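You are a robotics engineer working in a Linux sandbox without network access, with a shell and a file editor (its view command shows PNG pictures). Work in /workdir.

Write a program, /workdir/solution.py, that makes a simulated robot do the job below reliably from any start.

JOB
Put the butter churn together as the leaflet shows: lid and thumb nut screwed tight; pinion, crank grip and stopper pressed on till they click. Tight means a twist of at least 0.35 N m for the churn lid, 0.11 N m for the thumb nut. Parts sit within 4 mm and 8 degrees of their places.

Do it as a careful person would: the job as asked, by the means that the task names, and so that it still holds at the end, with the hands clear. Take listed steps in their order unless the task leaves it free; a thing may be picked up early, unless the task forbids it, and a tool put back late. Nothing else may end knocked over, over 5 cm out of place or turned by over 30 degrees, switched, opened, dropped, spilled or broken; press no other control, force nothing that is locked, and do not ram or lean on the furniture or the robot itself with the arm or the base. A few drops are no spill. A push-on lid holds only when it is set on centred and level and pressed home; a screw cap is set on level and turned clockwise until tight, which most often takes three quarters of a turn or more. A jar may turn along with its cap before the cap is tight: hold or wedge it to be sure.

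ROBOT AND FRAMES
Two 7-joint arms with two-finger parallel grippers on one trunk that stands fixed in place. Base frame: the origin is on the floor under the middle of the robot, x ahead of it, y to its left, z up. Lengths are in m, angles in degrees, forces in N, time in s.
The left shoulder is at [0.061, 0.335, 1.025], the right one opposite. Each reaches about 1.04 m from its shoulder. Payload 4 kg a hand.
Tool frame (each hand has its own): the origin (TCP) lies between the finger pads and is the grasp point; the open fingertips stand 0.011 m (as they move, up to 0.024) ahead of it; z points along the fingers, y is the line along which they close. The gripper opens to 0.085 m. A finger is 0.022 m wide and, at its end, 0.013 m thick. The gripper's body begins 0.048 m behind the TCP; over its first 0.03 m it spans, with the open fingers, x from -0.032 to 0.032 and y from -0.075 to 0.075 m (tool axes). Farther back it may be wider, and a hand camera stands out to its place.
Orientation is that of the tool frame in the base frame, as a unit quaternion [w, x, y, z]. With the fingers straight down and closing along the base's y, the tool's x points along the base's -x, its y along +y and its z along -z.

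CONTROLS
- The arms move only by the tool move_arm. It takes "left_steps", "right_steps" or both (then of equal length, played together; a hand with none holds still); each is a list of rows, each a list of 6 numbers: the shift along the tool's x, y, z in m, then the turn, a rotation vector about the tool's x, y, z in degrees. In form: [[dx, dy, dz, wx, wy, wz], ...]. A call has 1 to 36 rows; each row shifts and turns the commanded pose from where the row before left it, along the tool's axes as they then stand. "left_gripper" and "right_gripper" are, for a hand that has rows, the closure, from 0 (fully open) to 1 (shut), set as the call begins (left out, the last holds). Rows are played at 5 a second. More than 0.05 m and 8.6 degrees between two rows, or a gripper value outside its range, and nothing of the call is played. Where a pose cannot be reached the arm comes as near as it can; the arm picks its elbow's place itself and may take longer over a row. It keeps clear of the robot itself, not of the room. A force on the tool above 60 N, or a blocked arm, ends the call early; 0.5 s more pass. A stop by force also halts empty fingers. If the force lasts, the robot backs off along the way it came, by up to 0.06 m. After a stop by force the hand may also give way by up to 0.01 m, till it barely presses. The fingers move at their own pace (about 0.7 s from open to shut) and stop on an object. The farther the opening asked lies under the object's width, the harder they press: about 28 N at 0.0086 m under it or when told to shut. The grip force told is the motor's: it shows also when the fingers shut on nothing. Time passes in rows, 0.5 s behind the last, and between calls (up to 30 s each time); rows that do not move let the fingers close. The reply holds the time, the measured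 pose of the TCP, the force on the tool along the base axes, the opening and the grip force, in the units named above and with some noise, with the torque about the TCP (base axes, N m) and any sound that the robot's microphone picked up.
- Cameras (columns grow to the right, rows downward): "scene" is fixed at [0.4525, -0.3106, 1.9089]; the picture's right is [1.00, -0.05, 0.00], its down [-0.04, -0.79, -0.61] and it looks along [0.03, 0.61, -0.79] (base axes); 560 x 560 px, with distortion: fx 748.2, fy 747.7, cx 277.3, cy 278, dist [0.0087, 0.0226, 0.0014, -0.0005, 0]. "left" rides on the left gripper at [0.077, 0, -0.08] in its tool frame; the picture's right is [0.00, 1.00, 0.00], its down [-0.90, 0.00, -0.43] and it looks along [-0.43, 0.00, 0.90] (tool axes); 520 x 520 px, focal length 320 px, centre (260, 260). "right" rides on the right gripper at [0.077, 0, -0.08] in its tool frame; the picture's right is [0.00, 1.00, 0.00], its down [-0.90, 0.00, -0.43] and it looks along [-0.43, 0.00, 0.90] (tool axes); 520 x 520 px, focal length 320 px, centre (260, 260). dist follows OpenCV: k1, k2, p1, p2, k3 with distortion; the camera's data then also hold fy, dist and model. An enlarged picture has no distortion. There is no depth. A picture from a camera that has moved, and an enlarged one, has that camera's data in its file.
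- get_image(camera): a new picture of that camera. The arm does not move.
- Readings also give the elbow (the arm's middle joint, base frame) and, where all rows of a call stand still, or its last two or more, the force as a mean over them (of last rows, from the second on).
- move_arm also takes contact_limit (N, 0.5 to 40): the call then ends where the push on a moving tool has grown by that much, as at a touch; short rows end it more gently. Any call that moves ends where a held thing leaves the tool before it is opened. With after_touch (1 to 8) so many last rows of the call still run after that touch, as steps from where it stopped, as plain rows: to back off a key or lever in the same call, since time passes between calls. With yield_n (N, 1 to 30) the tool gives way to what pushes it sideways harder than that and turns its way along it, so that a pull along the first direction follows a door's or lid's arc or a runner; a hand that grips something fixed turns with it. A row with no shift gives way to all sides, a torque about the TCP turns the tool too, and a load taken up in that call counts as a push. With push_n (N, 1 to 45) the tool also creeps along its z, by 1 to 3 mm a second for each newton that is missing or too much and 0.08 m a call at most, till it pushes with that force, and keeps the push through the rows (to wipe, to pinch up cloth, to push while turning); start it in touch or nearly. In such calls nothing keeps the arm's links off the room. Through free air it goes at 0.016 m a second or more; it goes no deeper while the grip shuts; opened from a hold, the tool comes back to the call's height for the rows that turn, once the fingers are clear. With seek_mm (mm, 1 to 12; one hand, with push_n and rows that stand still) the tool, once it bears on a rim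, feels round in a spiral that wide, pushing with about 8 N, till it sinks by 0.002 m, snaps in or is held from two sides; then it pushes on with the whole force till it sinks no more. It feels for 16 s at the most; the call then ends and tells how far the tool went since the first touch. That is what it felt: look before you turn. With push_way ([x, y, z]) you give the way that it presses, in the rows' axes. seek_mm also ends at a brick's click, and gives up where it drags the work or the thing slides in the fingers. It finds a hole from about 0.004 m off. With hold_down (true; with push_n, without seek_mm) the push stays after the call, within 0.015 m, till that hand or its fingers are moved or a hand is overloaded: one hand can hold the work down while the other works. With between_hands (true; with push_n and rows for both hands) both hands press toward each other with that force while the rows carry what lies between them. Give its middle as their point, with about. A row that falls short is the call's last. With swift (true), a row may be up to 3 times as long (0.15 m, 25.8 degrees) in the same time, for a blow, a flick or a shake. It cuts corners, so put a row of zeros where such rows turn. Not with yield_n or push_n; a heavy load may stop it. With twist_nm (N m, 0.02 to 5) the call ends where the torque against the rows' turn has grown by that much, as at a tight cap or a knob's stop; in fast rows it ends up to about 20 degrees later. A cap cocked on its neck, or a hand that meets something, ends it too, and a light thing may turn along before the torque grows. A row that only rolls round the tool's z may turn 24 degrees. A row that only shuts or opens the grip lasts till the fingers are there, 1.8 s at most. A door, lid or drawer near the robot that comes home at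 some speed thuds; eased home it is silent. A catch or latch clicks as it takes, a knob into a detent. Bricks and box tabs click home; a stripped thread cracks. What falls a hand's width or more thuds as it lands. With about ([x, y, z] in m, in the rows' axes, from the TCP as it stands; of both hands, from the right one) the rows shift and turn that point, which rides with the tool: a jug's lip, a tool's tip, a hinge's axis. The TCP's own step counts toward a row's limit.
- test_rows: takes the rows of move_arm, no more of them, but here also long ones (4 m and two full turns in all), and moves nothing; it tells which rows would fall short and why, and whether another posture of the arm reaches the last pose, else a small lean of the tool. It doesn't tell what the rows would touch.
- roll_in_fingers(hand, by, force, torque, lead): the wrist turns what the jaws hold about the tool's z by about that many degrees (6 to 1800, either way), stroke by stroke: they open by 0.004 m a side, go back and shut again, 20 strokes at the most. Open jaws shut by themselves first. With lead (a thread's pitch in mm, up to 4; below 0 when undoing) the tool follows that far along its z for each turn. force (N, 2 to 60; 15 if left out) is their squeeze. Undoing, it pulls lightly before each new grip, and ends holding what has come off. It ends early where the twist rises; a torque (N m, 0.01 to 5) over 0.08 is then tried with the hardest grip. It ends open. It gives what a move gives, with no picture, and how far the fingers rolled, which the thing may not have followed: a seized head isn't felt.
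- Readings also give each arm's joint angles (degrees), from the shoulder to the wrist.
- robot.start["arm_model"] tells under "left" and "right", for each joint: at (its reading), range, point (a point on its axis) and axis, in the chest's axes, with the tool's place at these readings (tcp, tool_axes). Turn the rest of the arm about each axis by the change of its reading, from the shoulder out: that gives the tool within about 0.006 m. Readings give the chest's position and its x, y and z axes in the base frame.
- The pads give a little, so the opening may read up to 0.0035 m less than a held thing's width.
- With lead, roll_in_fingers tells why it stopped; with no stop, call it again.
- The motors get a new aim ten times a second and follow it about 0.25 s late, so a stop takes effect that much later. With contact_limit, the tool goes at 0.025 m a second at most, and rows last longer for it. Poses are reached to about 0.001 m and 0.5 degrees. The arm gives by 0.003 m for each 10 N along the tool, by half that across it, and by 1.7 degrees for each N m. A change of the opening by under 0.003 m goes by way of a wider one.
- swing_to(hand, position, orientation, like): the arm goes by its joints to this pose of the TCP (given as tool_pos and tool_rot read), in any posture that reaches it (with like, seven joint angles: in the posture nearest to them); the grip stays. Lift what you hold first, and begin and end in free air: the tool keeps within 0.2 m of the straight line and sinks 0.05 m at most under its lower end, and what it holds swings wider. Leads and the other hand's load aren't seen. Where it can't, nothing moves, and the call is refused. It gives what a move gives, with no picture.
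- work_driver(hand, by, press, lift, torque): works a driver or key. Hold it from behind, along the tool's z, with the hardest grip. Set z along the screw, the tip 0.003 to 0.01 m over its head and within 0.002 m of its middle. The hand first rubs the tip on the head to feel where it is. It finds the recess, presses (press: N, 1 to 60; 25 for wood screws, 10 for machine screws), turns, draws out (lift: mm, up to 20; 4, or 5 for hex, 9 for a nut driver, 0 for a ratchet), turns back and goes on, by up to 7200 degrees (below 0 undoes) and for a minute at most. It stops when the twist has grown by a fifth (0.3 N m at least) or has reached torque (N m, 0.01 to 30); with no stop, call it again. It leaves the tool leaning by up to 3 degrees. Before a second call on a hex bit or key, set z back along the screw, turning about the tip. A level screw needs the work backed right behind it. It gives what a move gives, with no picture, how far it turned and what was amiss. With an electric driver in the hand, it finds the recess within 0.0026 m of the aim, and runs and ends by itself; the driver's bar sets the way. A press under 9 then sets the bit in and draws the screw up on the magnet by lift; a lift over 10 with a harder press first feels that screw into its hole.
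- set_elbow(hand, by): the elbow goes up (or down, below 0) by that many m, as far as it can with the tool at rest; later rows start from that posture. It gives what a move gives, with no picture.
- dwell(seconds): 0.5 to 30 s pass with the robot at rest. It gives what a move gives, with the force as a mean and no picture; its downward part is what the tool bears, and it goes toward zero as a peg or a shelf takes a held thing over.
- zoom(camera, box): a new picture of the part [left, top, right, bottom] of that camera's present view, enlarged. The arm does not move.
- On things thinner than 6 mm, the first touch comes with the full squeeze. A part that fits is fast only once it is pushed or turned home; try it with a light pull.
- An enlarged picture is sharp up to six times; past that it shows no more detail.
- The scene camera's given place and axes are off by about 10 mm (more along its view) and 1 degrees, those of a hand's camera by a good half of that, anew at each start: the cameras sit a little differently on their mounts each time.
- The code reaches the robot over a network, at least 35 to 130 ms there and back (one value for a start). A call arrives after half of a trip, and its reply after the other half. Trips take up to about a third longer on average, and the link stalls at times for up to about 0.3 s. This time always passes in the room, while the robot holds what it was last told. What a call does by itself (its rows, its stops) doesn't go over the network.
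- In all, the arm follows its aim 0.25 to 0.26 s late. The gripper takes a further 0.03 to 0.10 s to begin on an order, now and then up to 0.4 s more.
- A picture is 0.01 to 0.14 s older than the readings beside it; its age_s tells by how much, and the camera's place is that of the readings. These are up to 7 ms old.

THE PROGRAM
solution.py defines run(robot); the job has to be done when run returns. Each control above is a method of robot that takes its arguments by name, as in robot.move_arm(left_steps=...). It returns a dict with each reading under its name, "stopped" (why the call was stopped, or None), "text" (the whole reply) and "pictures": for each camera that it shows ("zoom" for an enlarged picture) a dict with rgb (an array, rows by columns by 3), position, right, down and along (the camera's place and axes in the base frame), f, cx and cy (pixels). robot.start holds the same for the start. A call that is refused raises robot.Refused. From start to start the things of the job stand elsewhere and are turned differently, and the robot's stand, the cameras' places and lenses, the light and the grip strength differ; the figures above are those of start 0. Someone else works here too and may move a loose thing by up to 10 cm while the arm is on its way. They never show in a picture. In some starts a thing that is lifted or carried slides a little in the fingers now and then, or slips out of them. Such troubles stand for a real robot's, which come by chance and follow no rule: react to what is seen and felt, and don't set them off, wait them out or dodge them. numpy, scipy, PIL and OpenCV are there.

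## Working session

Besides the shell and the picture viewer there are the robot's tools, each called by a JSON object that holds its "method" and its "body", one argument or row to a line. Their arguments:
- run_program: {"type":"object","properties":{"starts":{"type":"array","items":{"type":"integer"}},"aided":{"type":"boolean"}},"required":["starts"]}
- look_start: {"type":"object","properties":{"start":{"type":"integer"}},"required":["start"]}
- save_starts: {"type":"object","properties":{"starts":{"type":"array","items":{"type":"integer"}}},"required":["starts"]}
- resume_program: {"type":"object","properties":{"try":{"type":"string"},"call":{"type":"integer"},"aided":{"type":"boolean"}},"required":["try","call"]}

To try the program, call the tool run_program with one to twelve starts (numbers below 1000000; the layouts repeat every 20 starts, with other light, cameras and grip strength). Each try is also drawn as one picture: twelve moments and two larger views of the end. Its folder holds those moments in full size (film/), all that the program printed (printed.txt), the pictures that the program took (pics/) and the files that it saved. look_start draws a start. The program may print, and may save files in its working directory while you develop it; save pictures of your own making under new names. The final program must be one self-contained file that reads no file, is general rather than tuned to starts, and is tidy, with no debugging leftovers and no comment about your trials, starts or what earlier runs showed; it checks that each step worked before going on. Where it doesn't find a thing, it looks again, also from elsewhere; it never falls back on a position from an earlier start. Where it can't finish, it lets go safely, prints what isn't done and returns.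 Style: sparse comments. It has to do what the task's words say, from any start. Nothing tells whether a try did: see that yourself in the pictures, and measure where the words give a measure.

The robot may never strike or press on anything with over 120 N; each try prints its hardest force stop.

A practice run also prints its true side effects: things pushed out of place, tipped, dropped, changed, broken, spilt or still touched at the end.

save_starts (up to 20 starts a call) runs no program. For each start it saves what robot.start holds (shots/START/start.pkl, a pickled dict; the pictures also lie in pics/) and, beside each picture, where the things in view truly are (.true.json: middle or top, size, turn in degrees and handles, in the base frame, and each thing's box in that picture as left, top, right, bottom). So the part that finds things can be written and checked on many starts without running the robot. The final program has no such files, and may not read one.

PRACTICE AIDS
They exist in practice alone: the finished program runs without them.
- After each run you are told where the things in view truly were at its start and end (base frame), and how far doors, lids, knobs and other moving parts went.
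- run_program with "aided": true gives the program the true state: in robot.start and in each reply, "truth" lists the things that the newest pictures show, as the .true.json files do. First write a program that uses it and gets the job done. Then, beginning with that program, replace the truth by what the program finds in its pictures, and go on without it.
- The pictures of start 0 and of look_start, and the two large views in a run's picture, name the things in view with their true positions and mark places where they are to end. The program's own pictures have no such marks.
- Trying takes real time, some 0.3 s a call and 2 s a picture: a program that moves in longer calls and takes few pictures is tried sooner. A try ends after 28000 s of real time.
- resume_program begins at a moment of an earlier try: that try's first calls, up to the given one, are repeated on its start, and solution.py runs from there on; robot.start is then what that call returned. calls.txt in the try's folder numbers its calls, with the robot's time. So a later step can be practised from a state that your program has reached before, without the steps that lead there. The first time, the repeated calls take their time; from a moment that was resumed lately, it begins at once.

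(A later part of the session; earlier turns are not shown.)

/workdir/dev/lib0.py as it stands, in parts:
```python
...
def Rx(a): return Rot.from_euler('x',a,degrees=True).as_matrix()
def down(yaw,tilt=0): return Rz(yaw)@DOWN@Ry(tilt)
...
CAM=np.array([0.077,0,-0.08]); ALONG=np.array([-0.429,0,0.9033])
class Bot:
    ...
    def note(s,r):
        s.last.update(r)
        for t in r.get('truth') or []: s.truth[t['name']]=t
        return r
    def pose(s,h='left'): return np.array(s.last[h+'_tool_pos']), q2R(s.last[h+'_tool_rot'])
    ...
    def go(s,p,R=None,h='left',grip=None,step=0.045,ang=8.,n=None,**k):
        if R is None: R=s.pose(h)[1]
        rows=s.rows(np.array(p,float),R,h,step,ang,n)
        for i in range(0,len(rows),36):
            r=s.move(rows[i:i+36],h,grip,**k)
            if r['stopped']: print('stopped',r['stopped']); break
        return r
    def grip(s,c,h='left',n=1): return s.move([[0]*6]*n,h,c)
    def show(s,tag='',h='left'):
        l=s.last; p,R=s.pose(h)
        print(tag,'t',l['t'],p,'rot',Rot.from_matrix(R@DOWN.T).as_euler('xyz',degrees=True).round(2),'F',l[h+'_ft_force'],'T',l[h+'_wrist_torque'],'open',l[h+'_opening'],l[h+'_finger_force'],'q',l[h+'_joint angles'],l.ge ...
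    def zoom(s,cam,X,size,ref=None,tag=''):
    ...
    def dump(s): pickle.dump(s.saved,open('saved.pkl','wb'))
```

View /workdir/v/ortho.png

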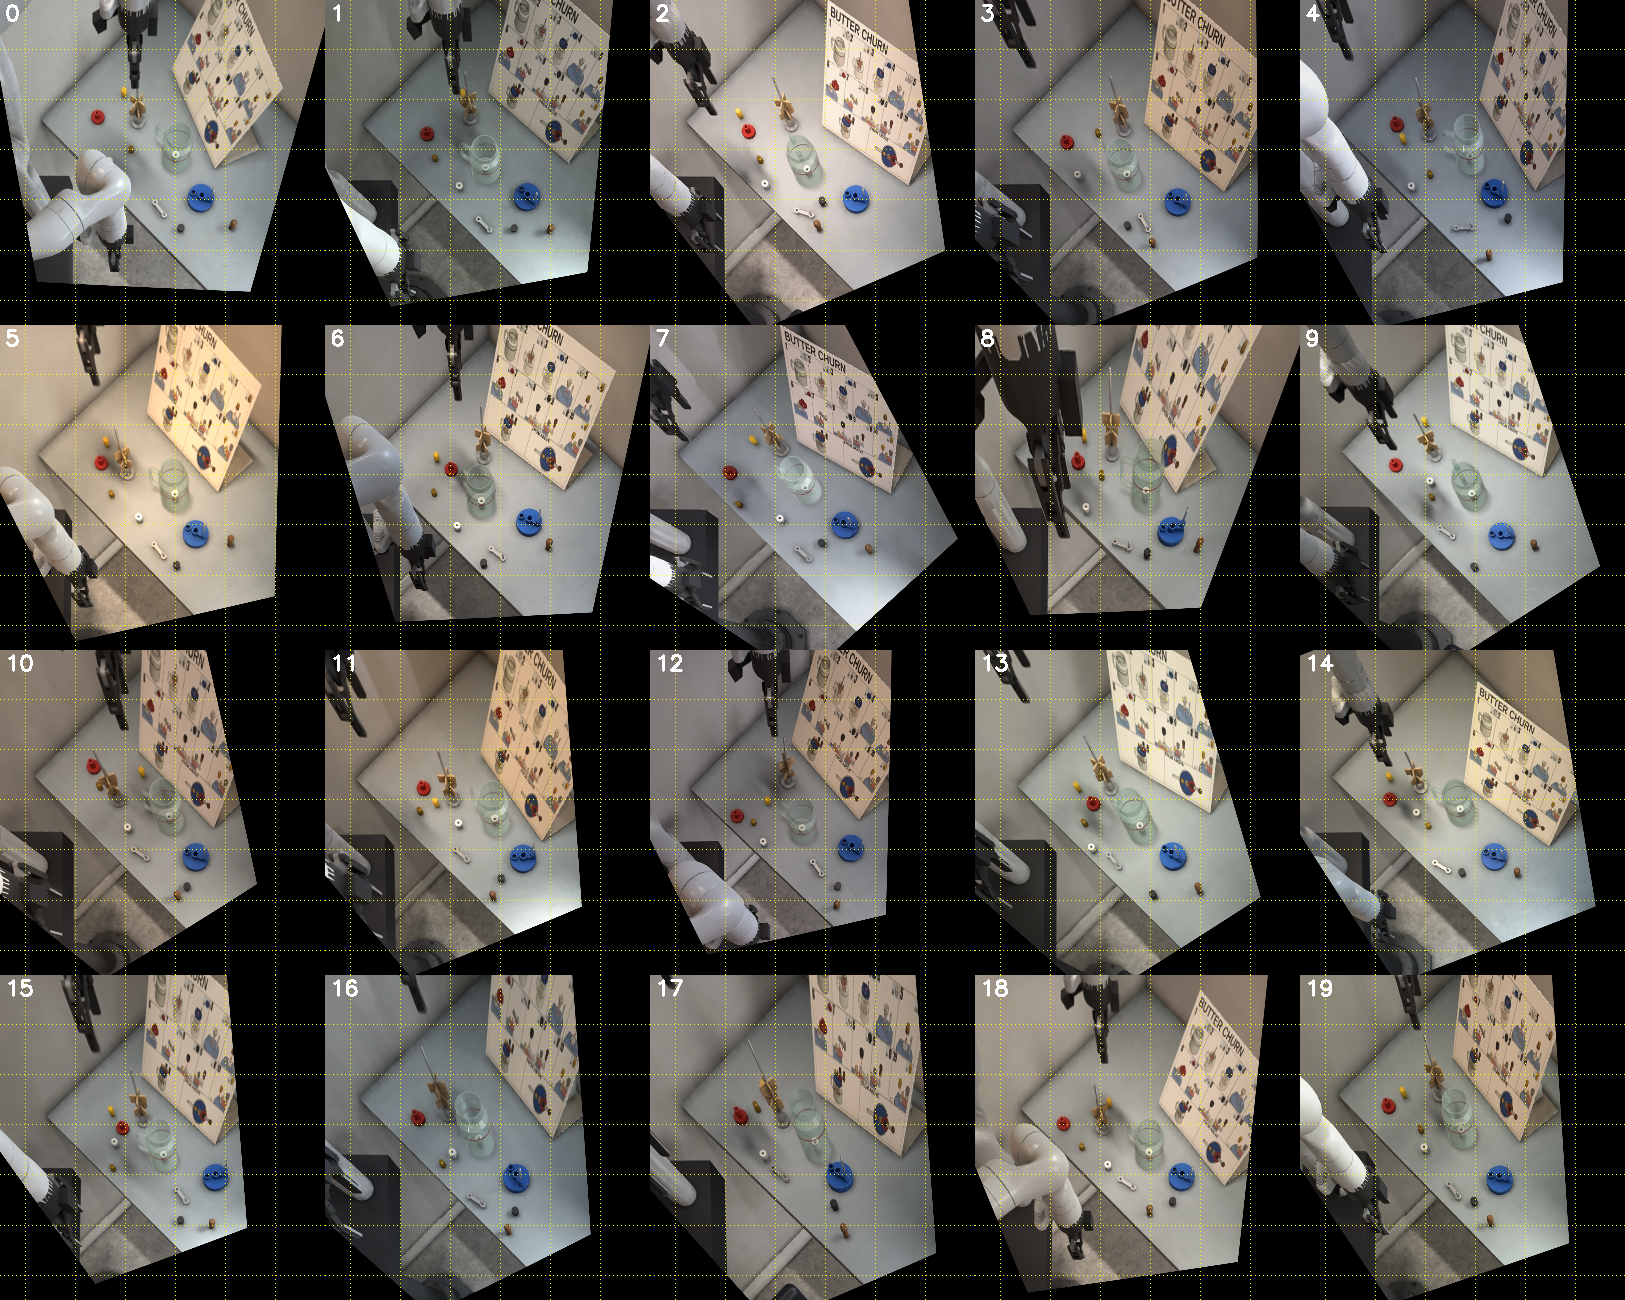

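```bash
cd /workdir/dev && cat > e2.py <<'E'
CT=np.column_stack([[0,1,0],np.cross(ALONG,[0,1,0]),ALONG])
def look(b,h,X,along,dist,dn=(0,0,-1)):
    a=np.array(along,float);a/=np.linalg.norm(a); r=np.cross(dn,a); r/=np.linalg.norm(r)
    R=np.column_stack([r,np.cross(a,r),a])@CT.T
    return np.array(X)-a*dist-R@CAM,R
def run(robot):
    b=Bot(robot)
    T=dict(b.truth)
    P=np.array([0.47,0.28,1.0])
    p,R=look(b,'right',P,(0,1,0),0.3)
    b.go([0.42,-0.05,1.05],h='right'); b.go(p,R,h='right'); b.show('R','right')
    for name,size,top,w in [('stopper',.06,.028,.021),('drive gear',.07,.025,.02),('pinion gear',.05,.02,.016),('shaft bush',.05,.02,.027),('churn crank',.11,.016,.022),('thumb nut',.05,.022,.028),('crank grip',.07,.044,.026),('churn lid',.14,.036,.028),('churn dasher',0.2,.165,.008)]:
        X=np.array(T[name]['centre']); yaw=-90+20
        if name=='churn crank': yaw=T[name]['yaw']
        if name=='churn lid': yaw=T[name]['yaw']
        X[2]=0.74+top+0.013
        p0=b.pose()[0]
        b.go([p0[0],p0[1],1.0]); b.go([X[0],X[1],1.0],down(yaw),grip=1-(w+0.02)/0.085)
        b.go(X+[0,0,0.03]); b.go(X,step=0.01); b.show(name)
        b.grip(1); b.show('  grip'); 
        b.go(X+[0,0,.04],step=0.01); r=b.note(robot.dwell(seconds=1)); b.show('  lifted')
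        b.zoom('left',b.pose()[0]-[0,0,0.013+top/2],max(size,.07),tag=name+' held')
        b.go([X[0],X[1],1.1])
        Q=P+[0,0,0.013+top/2]
        b.go([Q[0],Q[1],1.1],down(-90) if name not in('churn crank','churn lid') else down(0)); b.go(Q); b.show('  shown')
        b.zoom('right',P,size,tag=name+' side')['left']=b.pose()
        R=Rx(-50)@b.pose()[1]
        b.go(P-R[:,2]*(0.013+top/2),R); b.show('  tilted')
        b.zoom('right',P,size,tag=name+' under')['left']=b.pose()
        b.go([Q[0],Q[1],1.1],down(yaw)); b.go([X[0],X[1],1.1]); b.go(X+[0,0,0.04]); r=b.go(X+[0,0,0.0003],step=0.01,contact_limit=6); 
        b.grip(1-(w+0.02)/0.085)
    print(r['text']);print(r.keys())
    b.dump()
E
cat lib0.py e2.py > ../solution.py
```

```text
(no output)
```

{"method": "run_program", "body": {
  "starts": [0],
  "aided": true
}}

```text
start 0: the program ran to its end; ended at 292 s after 173 calls; force stops 0; side effects: chair was pushed out of place; chair is still touched; picture: runs/005_start0/film.png
truly, at the start (base frame, m): churn jar middle [0.559, 0.545, 0.802], turned -41.0 degrees; churn dasher middle [0.431, 0.673, 0.829], turned 10.0 degrees; shaft bush middle [0.323, 0.51, 0.75], turned 50.0 degrees; drive gear middle [0.275, 0.688, 0.752], turned 51.0 degrees; churn crank middle [0.519, 0.332, 0.756], turned -53.0 degrees; churn lid middle [0.679, 0.374, 0.782], turned -22.0 degrees; pinion gear middle [0.406, 0.561, 0.75], turned 73.0 degrees; thumb nut middle [0.602, 0.255, 0.751], turned 55.0 degrees; crank grip middle [0.802, 0.265, 0.762], turned 57.0 degrees; stopper middle [0.377, 0.773, 0.754], turned 35.0 degrees; dasher block middle [0.431, 0.673, 0.754], turned 10.0 degrees
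truly, at the end (base frame, m): churn jar middle [0.559, 0.545, 0.802], turned -41.0 degrees; churn dasher middle [0.426, 0.532, 0.766], turned -98.0 degrees; shaft bush middle [0.321, 0.513, 0.75], turned 50.0 degrees; drive gear middle [0.267, 0.715, 0.752], turned 6.0 degrees; churn crank middle [0.52, 0.329, 0.756], turned -53.0 degrees; churn lid middle [0.679, 0.374, 0.782], turned -22.0 degrees; pinion gear middle [0.404, 0.562, 0.75], turned 70.0 degrees; thumb nut middle [0.601, 0.256, 0.751], turned 55.0 degrees; crank grip middle [0.802, 0.265, 0.762], turned 57.0 degrees; stopper middle [0.375, 0.775, 0.754], turned 32.0 degrees; dasher block middle [0.431, 0.673, 0.754], turned 10.0 degrees; churn leaflet middle [0.736, 0.722, 0.873], turned -66.0 degrees
2] open 0.0079 27.5 q [-16.7, 37.5, 44.3, 87.0, -27.6, 66.6, -43.9] None [('heard', 'thud')]
  lifted t 273.2 [0.4323 0.6726 0.9594] rot [  0.19   0.13 -70.05] F [0.7, 0.2, -0.2] T [0.04, 0.01, 0.0] open 0.0079 28.1 q [-16.2, 35.2, 45.4, 82.9, -25.5, 72.3, -46.1] None [('heard', 'thud')]
  shown t 279.5 [0.4695 0.2792 1.0948] rot [  0.     0.   -89.84] F [0.4, 0.1, -0.7] T [-0.01, 0.01, -0.02] open 0.0079 28.1 q [33.7, 14.8, 36.1, 82.7, -8.7, 85.3, -88.0] None [('heard', 'thud')]
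  tilted t 281.6 [0.4696 0.3532 1.063 ] rot [ -0.23 -50.01 -89.89] F [-0.2, 0.0, -0.8] T [0.07, 0.0, -0.02] open 0.0076 27.6 q [-10.3, 31.0, 35.3, 87.4, -50.4, 106.9, -39.4] None [('heard', 'thud')]
stopped stopped in row 4 (left hand): the force on the tool changed by as much as was asked; the commanded pose now lies on the row's line, as far along as the tool got
t: 290.9
left_tool_pos: [0.4313, 0.6732, 0.9413]
left_tool_rot: [-0.002, 0.571, 0.821, 0.002]
left_ft_force: [1.2, -1.4, 0.6]
left_wrist_torque: [0.01, 0.0, 0.0]
left_opening: 0.0076
left_finger_force: 27.2
left_joint angles: [-16.2, 36.4, 45.2, 84.6, -26.4, 69.8, -45.5]
left_elbow: [0.3007, 0.4063, 1.3617]
right_tool_pos: [0.4651, 0.0805, 0.9825]
right_tool_rot: [-0.587, 0.357, 0.421, 0.592]
right_ft_force: [0.6, 0.5, -0.1]
right_wrist_torque: [0.0, -0.05, 0.0]
right_opening: 0.0852
right_finger_force: 0.1
right_joint angles: [-16.9, 88.4, -53.6, 99.8, -73.7, 59.9, 175.4]
right_elbow: [0.4609, -0.4629, 1.0408]
left joints allow a turn about the tool's z of: [290.0, -150.0]
the right forearm leant on something, up to 5 N
chest position: [-0.0, -0.0001, 1.025]
chest axes: [[1.0, 0.0, 0.0], [0.0, 1.0, 0.0001], [0.0, -0.0001, 1.0]]
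hardest press of base, trunk or arm so far: 48 N
stops so far: 1
stopped in row 4 (left hand): the force on the tool changed by as much as was asked; the commanded pose now lies on the row's line, as far along as the tool got
dict_keys(['stopped', 'text', 't', 'left_tool_pos', 'left_tool_rot', 'left_ft_force', 'left_wrist_torque', 'left_opening', 'left_finger_force', 'left_joint angles', 'left_elbow', 'right_tool_pos', 'right_tool_rot', 'right_ft_force', 'right_wrist_torque', 'right_opening', 'right_finger_force', 'right_joint angles', 'right_elbow', "left joints allow a turn about the tool's z of", 'the right forearm leant on something, up to 5 N', 'chest position', 'chest axes', 'hardest press of base, trunk or arm so far', 'stops so far', 'stopped in row 4 (left hand)', 'truth', 'pictures'])
```

```bash
cd /workdir && cut -c1-200 runs/005_start0/printed.txt | sed 's/q \[.*\] None/ /' | grep -v -e tilted -e shown | head -40; python3 -c "
import cv2,pickle,numpy as np
S=pickle.load(open('runs/005_start0/saved.pkl','rb'))
im=[s['rgb'][:,:,::-1] for s in S]
for k in range(0,27,9):
    a=im[k:k+9]
    cv2.imwrite(f'v/c{k}.png',np.vstack([np.hstack(a[0::3]),np.hstack(a[1::3]),np.hstack(a[2::3])]))
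"
```

```text
stopped stopped in row 17 (right hand): the arm was blocked (forearm on something outside); the commanded pose is now the measured one
R t 5.7 [0.4659 0.079  0.9827] rot [168.48  66.44  81.76] F [-0.6, 0.3, 0.0] T [-0.01, 0.0, 0.03] open 0.0852 0.0 q [-17.0, 88.4, -53.5, 99.9, -73.8, 60.1, 175.5] stopped in row 17 (right hand): the a
stopper t 12.4 [0.379  0.7725 0.7808] rot [  0.     0.   -69.96] F [0.0, 0.4, -0.2] T [-0.01, -0.03, -0.03] open 0.0407 0.0   []
  grip t 13.6 [0.379  0.7724 0.7811] rot [  0.16  -0.03 -69.96] F [-1.5, 0.5, -1.2] T [-0.03, -0.01, 0.01] open 0.0211 28.0   []
  lifted t 16.6 [0.3765 0.7731 0.821 ] rot [  0.16  -0.03 -69.96] F [0.8, 0.0, -0.4] T [0.01, -0.02, 0.0] open 0.0211 27.8   []
stopped stopped in row 5 (left hand): the force on the tool changed by as much as was asked; the commanded pose now lies on the row's line, as far along as the tool got
drive gear t 42.2 [0.2741 0.6868 0.7764] rot [ -0.09  -0.07 -69.89] F [0.1, 1.4, 0.5] T [0.0, -0.02, 0.0] open 0.0402 0.1   []
  grip t 43.2 [0.2742 0.6868 0.7764] rot [  0.07  -0.09 -69.89] F [-0.1, -0.1, -0.3] T [-0.03, 0.03, 0.01] open 0.022 27.6   []
  lifted t 46.4 [0.2765 0.69   0.8185] rot [  0.07  -0.09 -69.89] F [-0.5, -0.9, -0.3] T [0.0, 0.05, -0.03] open 0.022 28.0   []
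stopped stopped in row 11 (left hand): the held thing left the tool; the commanded pose is now the measured one
stopped stopped in row 1 (left hand): the held thing left the tool; the commanded pose is now the measured one
pinion gear t 86.0 [0.4056 0.5602 0.7726] rot [ -0.07   0.09 -69.89] F [-0.9, 0.1, 0.3] T [0.03, -0.02, -0.01] open 0.0361 0.0   [('heard', 'thud')]
  grip t 87.2 [0.4057 0.5602 0.7729] rot [  0.03   0.16 -69.89] F [0.7, -0.1, -0.7] T [-0.02, -0.01, -0.01] open 0.0187 27.4   [('heard', 'thud')]
  lifted t 90.5 [0.4042 0.5602 0.813 ] rot [  0.03   0.16 -69.89] F [-0.6, -0.2, -0.2] T [0.03, 0.01, -0.01] open 0.0187 28.0   [('heard', 'thud')]
stopped stopped in row 5 (left hand): the force on the tool changed by as much as was asked; the commanded pose now lies on the row's line, as far along as the tool got
shaft bush t 115.2 [0.3242 0.507  0.7716] rot [ -0.35  -0.1  -70.05] F [-0.3, -0.4, 1.2] T [0.04, -0.02, 0.02] open 0.0476 0.1   [('heard', 'thud')]
  grip t 116.5 [0.3244 0.5069 0.772 ] rot [ -0.35  -0.1  -70.05] F [-0.2, -0.4, 0.2] T [0.03, -0.02, 0.0] open 0.0268 27.8   [('heard', 'thud')]
  lifted t 119.7 [0.3221 0.5104 0.8163] rot [ -0.35  -0.1  -70.05] F [0.3, -0.2, -0.5] T [0.03, 0.01, 0.0] open 0.0268 27.8   [('heard', 'thud')]
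churn crank t 144.8 [0.5186 0.3343 0.7686] rot [  0.05  -0.1  -53.08] F [-0.6, -0.3, -1.1] T [0.03, -0.03, 0.0] open 0.0421 0.0   [('heard', 'thud')]
  grip t 146.1 [0.5181 0.3342 0.7687] rot [ -0.05  -0.15 -52.98] F [0.3, -0.2, -0.2] T [0.02, -0.01, 0.08] open 0.0141 27.6   [('heard', 'thud')]
  lifted t 149.3 [0.5193 0.3324 0.8086] rot [  0.05  -0.1  -52.98] F [-0.2, -0.7, -0.5] T [0.0, 0.02, -0.03] open 0.0141 28.4   [('heard', 'thud')]
thumb nut t 172.4 [0.6017 0.2541 0.7703] rot [ -0.41  -0.01 -69.8 ] F [0.1, 0.1, 0.0] T [0.02, -0.02, -0.01] open 0.0484 0.1   [('heard', 'thud')]
  grip t 173.7 [0.6015 0.2539 0.7702] rot [ -0.38   0.15 -69.8 ] F [-0.6, -0.5, 0.5] T [0.02, 0.0, -0.02] open 0.0277 27.7   [('heard', 'thud')]
  lifted t 176.9 [0.6016 0.2557 0.8167] rot [ -0.38   0.15 -69.8 ] F [0.0, 0.4, 0.6] T [0.01, -0.01, -0.01] open 0.0277 27.8   [('heard', 'thud')]
crank grip t 203.8 [0.7874 0.2633 0.8324] rot [  0.89  -0.08 -69.89] F [-0.2, -0.7, -0.2] T [0.04, -0.01, 0.0] open 0.0458 0.1   [('heard', 'thud')]
  grip t 205.0 [0.7875 0.2637 0.8327] rot [  0.86  -0.24 -69.89] F [-0.5, -0.4, 0.4] T [0.01, -0.01, -0.03] open 0.0 22.4   [('heard', 'thud')]
  lifted t 207.6 [0.7885 0.2637 0.8331] rot [  1.02  -0.26 -69.89] F [0.2, 0.2, -0.2] T [-0.04, 0.03, -0.03] open 0.0 22.3   [('heard', 'thud')]
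churn lid t 238.2 [0.6788 0.3762 0.7902] rot [ -0.34  -0.07 -22.15] F [0.2, 0.4, 0.2] T [0.01, -0.01, 0.02] open 0.048 0.0   [('heard', 'thud')]
  grip t 239.4 [0.6785 0.3752 0.7898] rot [ -0.45  -0.09 -22.15] F [-0.1, 0.0, 0.1] T [-0.08, -0.03, 0.0] open 0.0302 27.8   [('heard', 'thud')]
  lifted t 242.6 [0.6776 0.3738 0.8281] rot [ -0.34  -0.07 -22.26] F [1.4, -0.2, -2.4] T [0.0, 0.02, -0.02] open 0.0302 28.3   [('heard', 'thud')]
churn dasher t 268.9 [0.4298 0.6732 0.9196] rot [  0.19   0.13 -70.05] F [-0.8, 0.7, -0.1] T [0.0, 0.02, 0.0] open 0.0285 0.1   [('heard', 'thud')]
  grip t 270.1 [0.4298 0.6732 0.9196] rot [  0.19   0.13 -70.05] F [-0.3, 0.1, -0.4] T [0.0, 0.04, -0.02] open 0.0079 27.5   [('heard', 'thud')]
  lifted t 273.2 [0.4323 0.6726 0.9594] rot [  0.19   0.13 -70.05] F [0.7, 0.2, -0.2] T [0.04, 0.01, 0.0] open 0.0079 28.1   [('heard', 'thud')]
stopped stopped in row 4 (left hand): the force on the tool changed by as much as was asked; the commanded pose now lies on the row's line, as far along as the tool got
t: 290.9
left_tool_pos: [0.4313, 0.6732, 0.9413]
left_tool_rot: [-0.002, 0.571, 0.821, 0.002]
left_ft_force: [1.2, -1.4, 0.6]
left_wrist_torque: [0.01, 0.0, 0.0]
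left_opening: 0.0076
```

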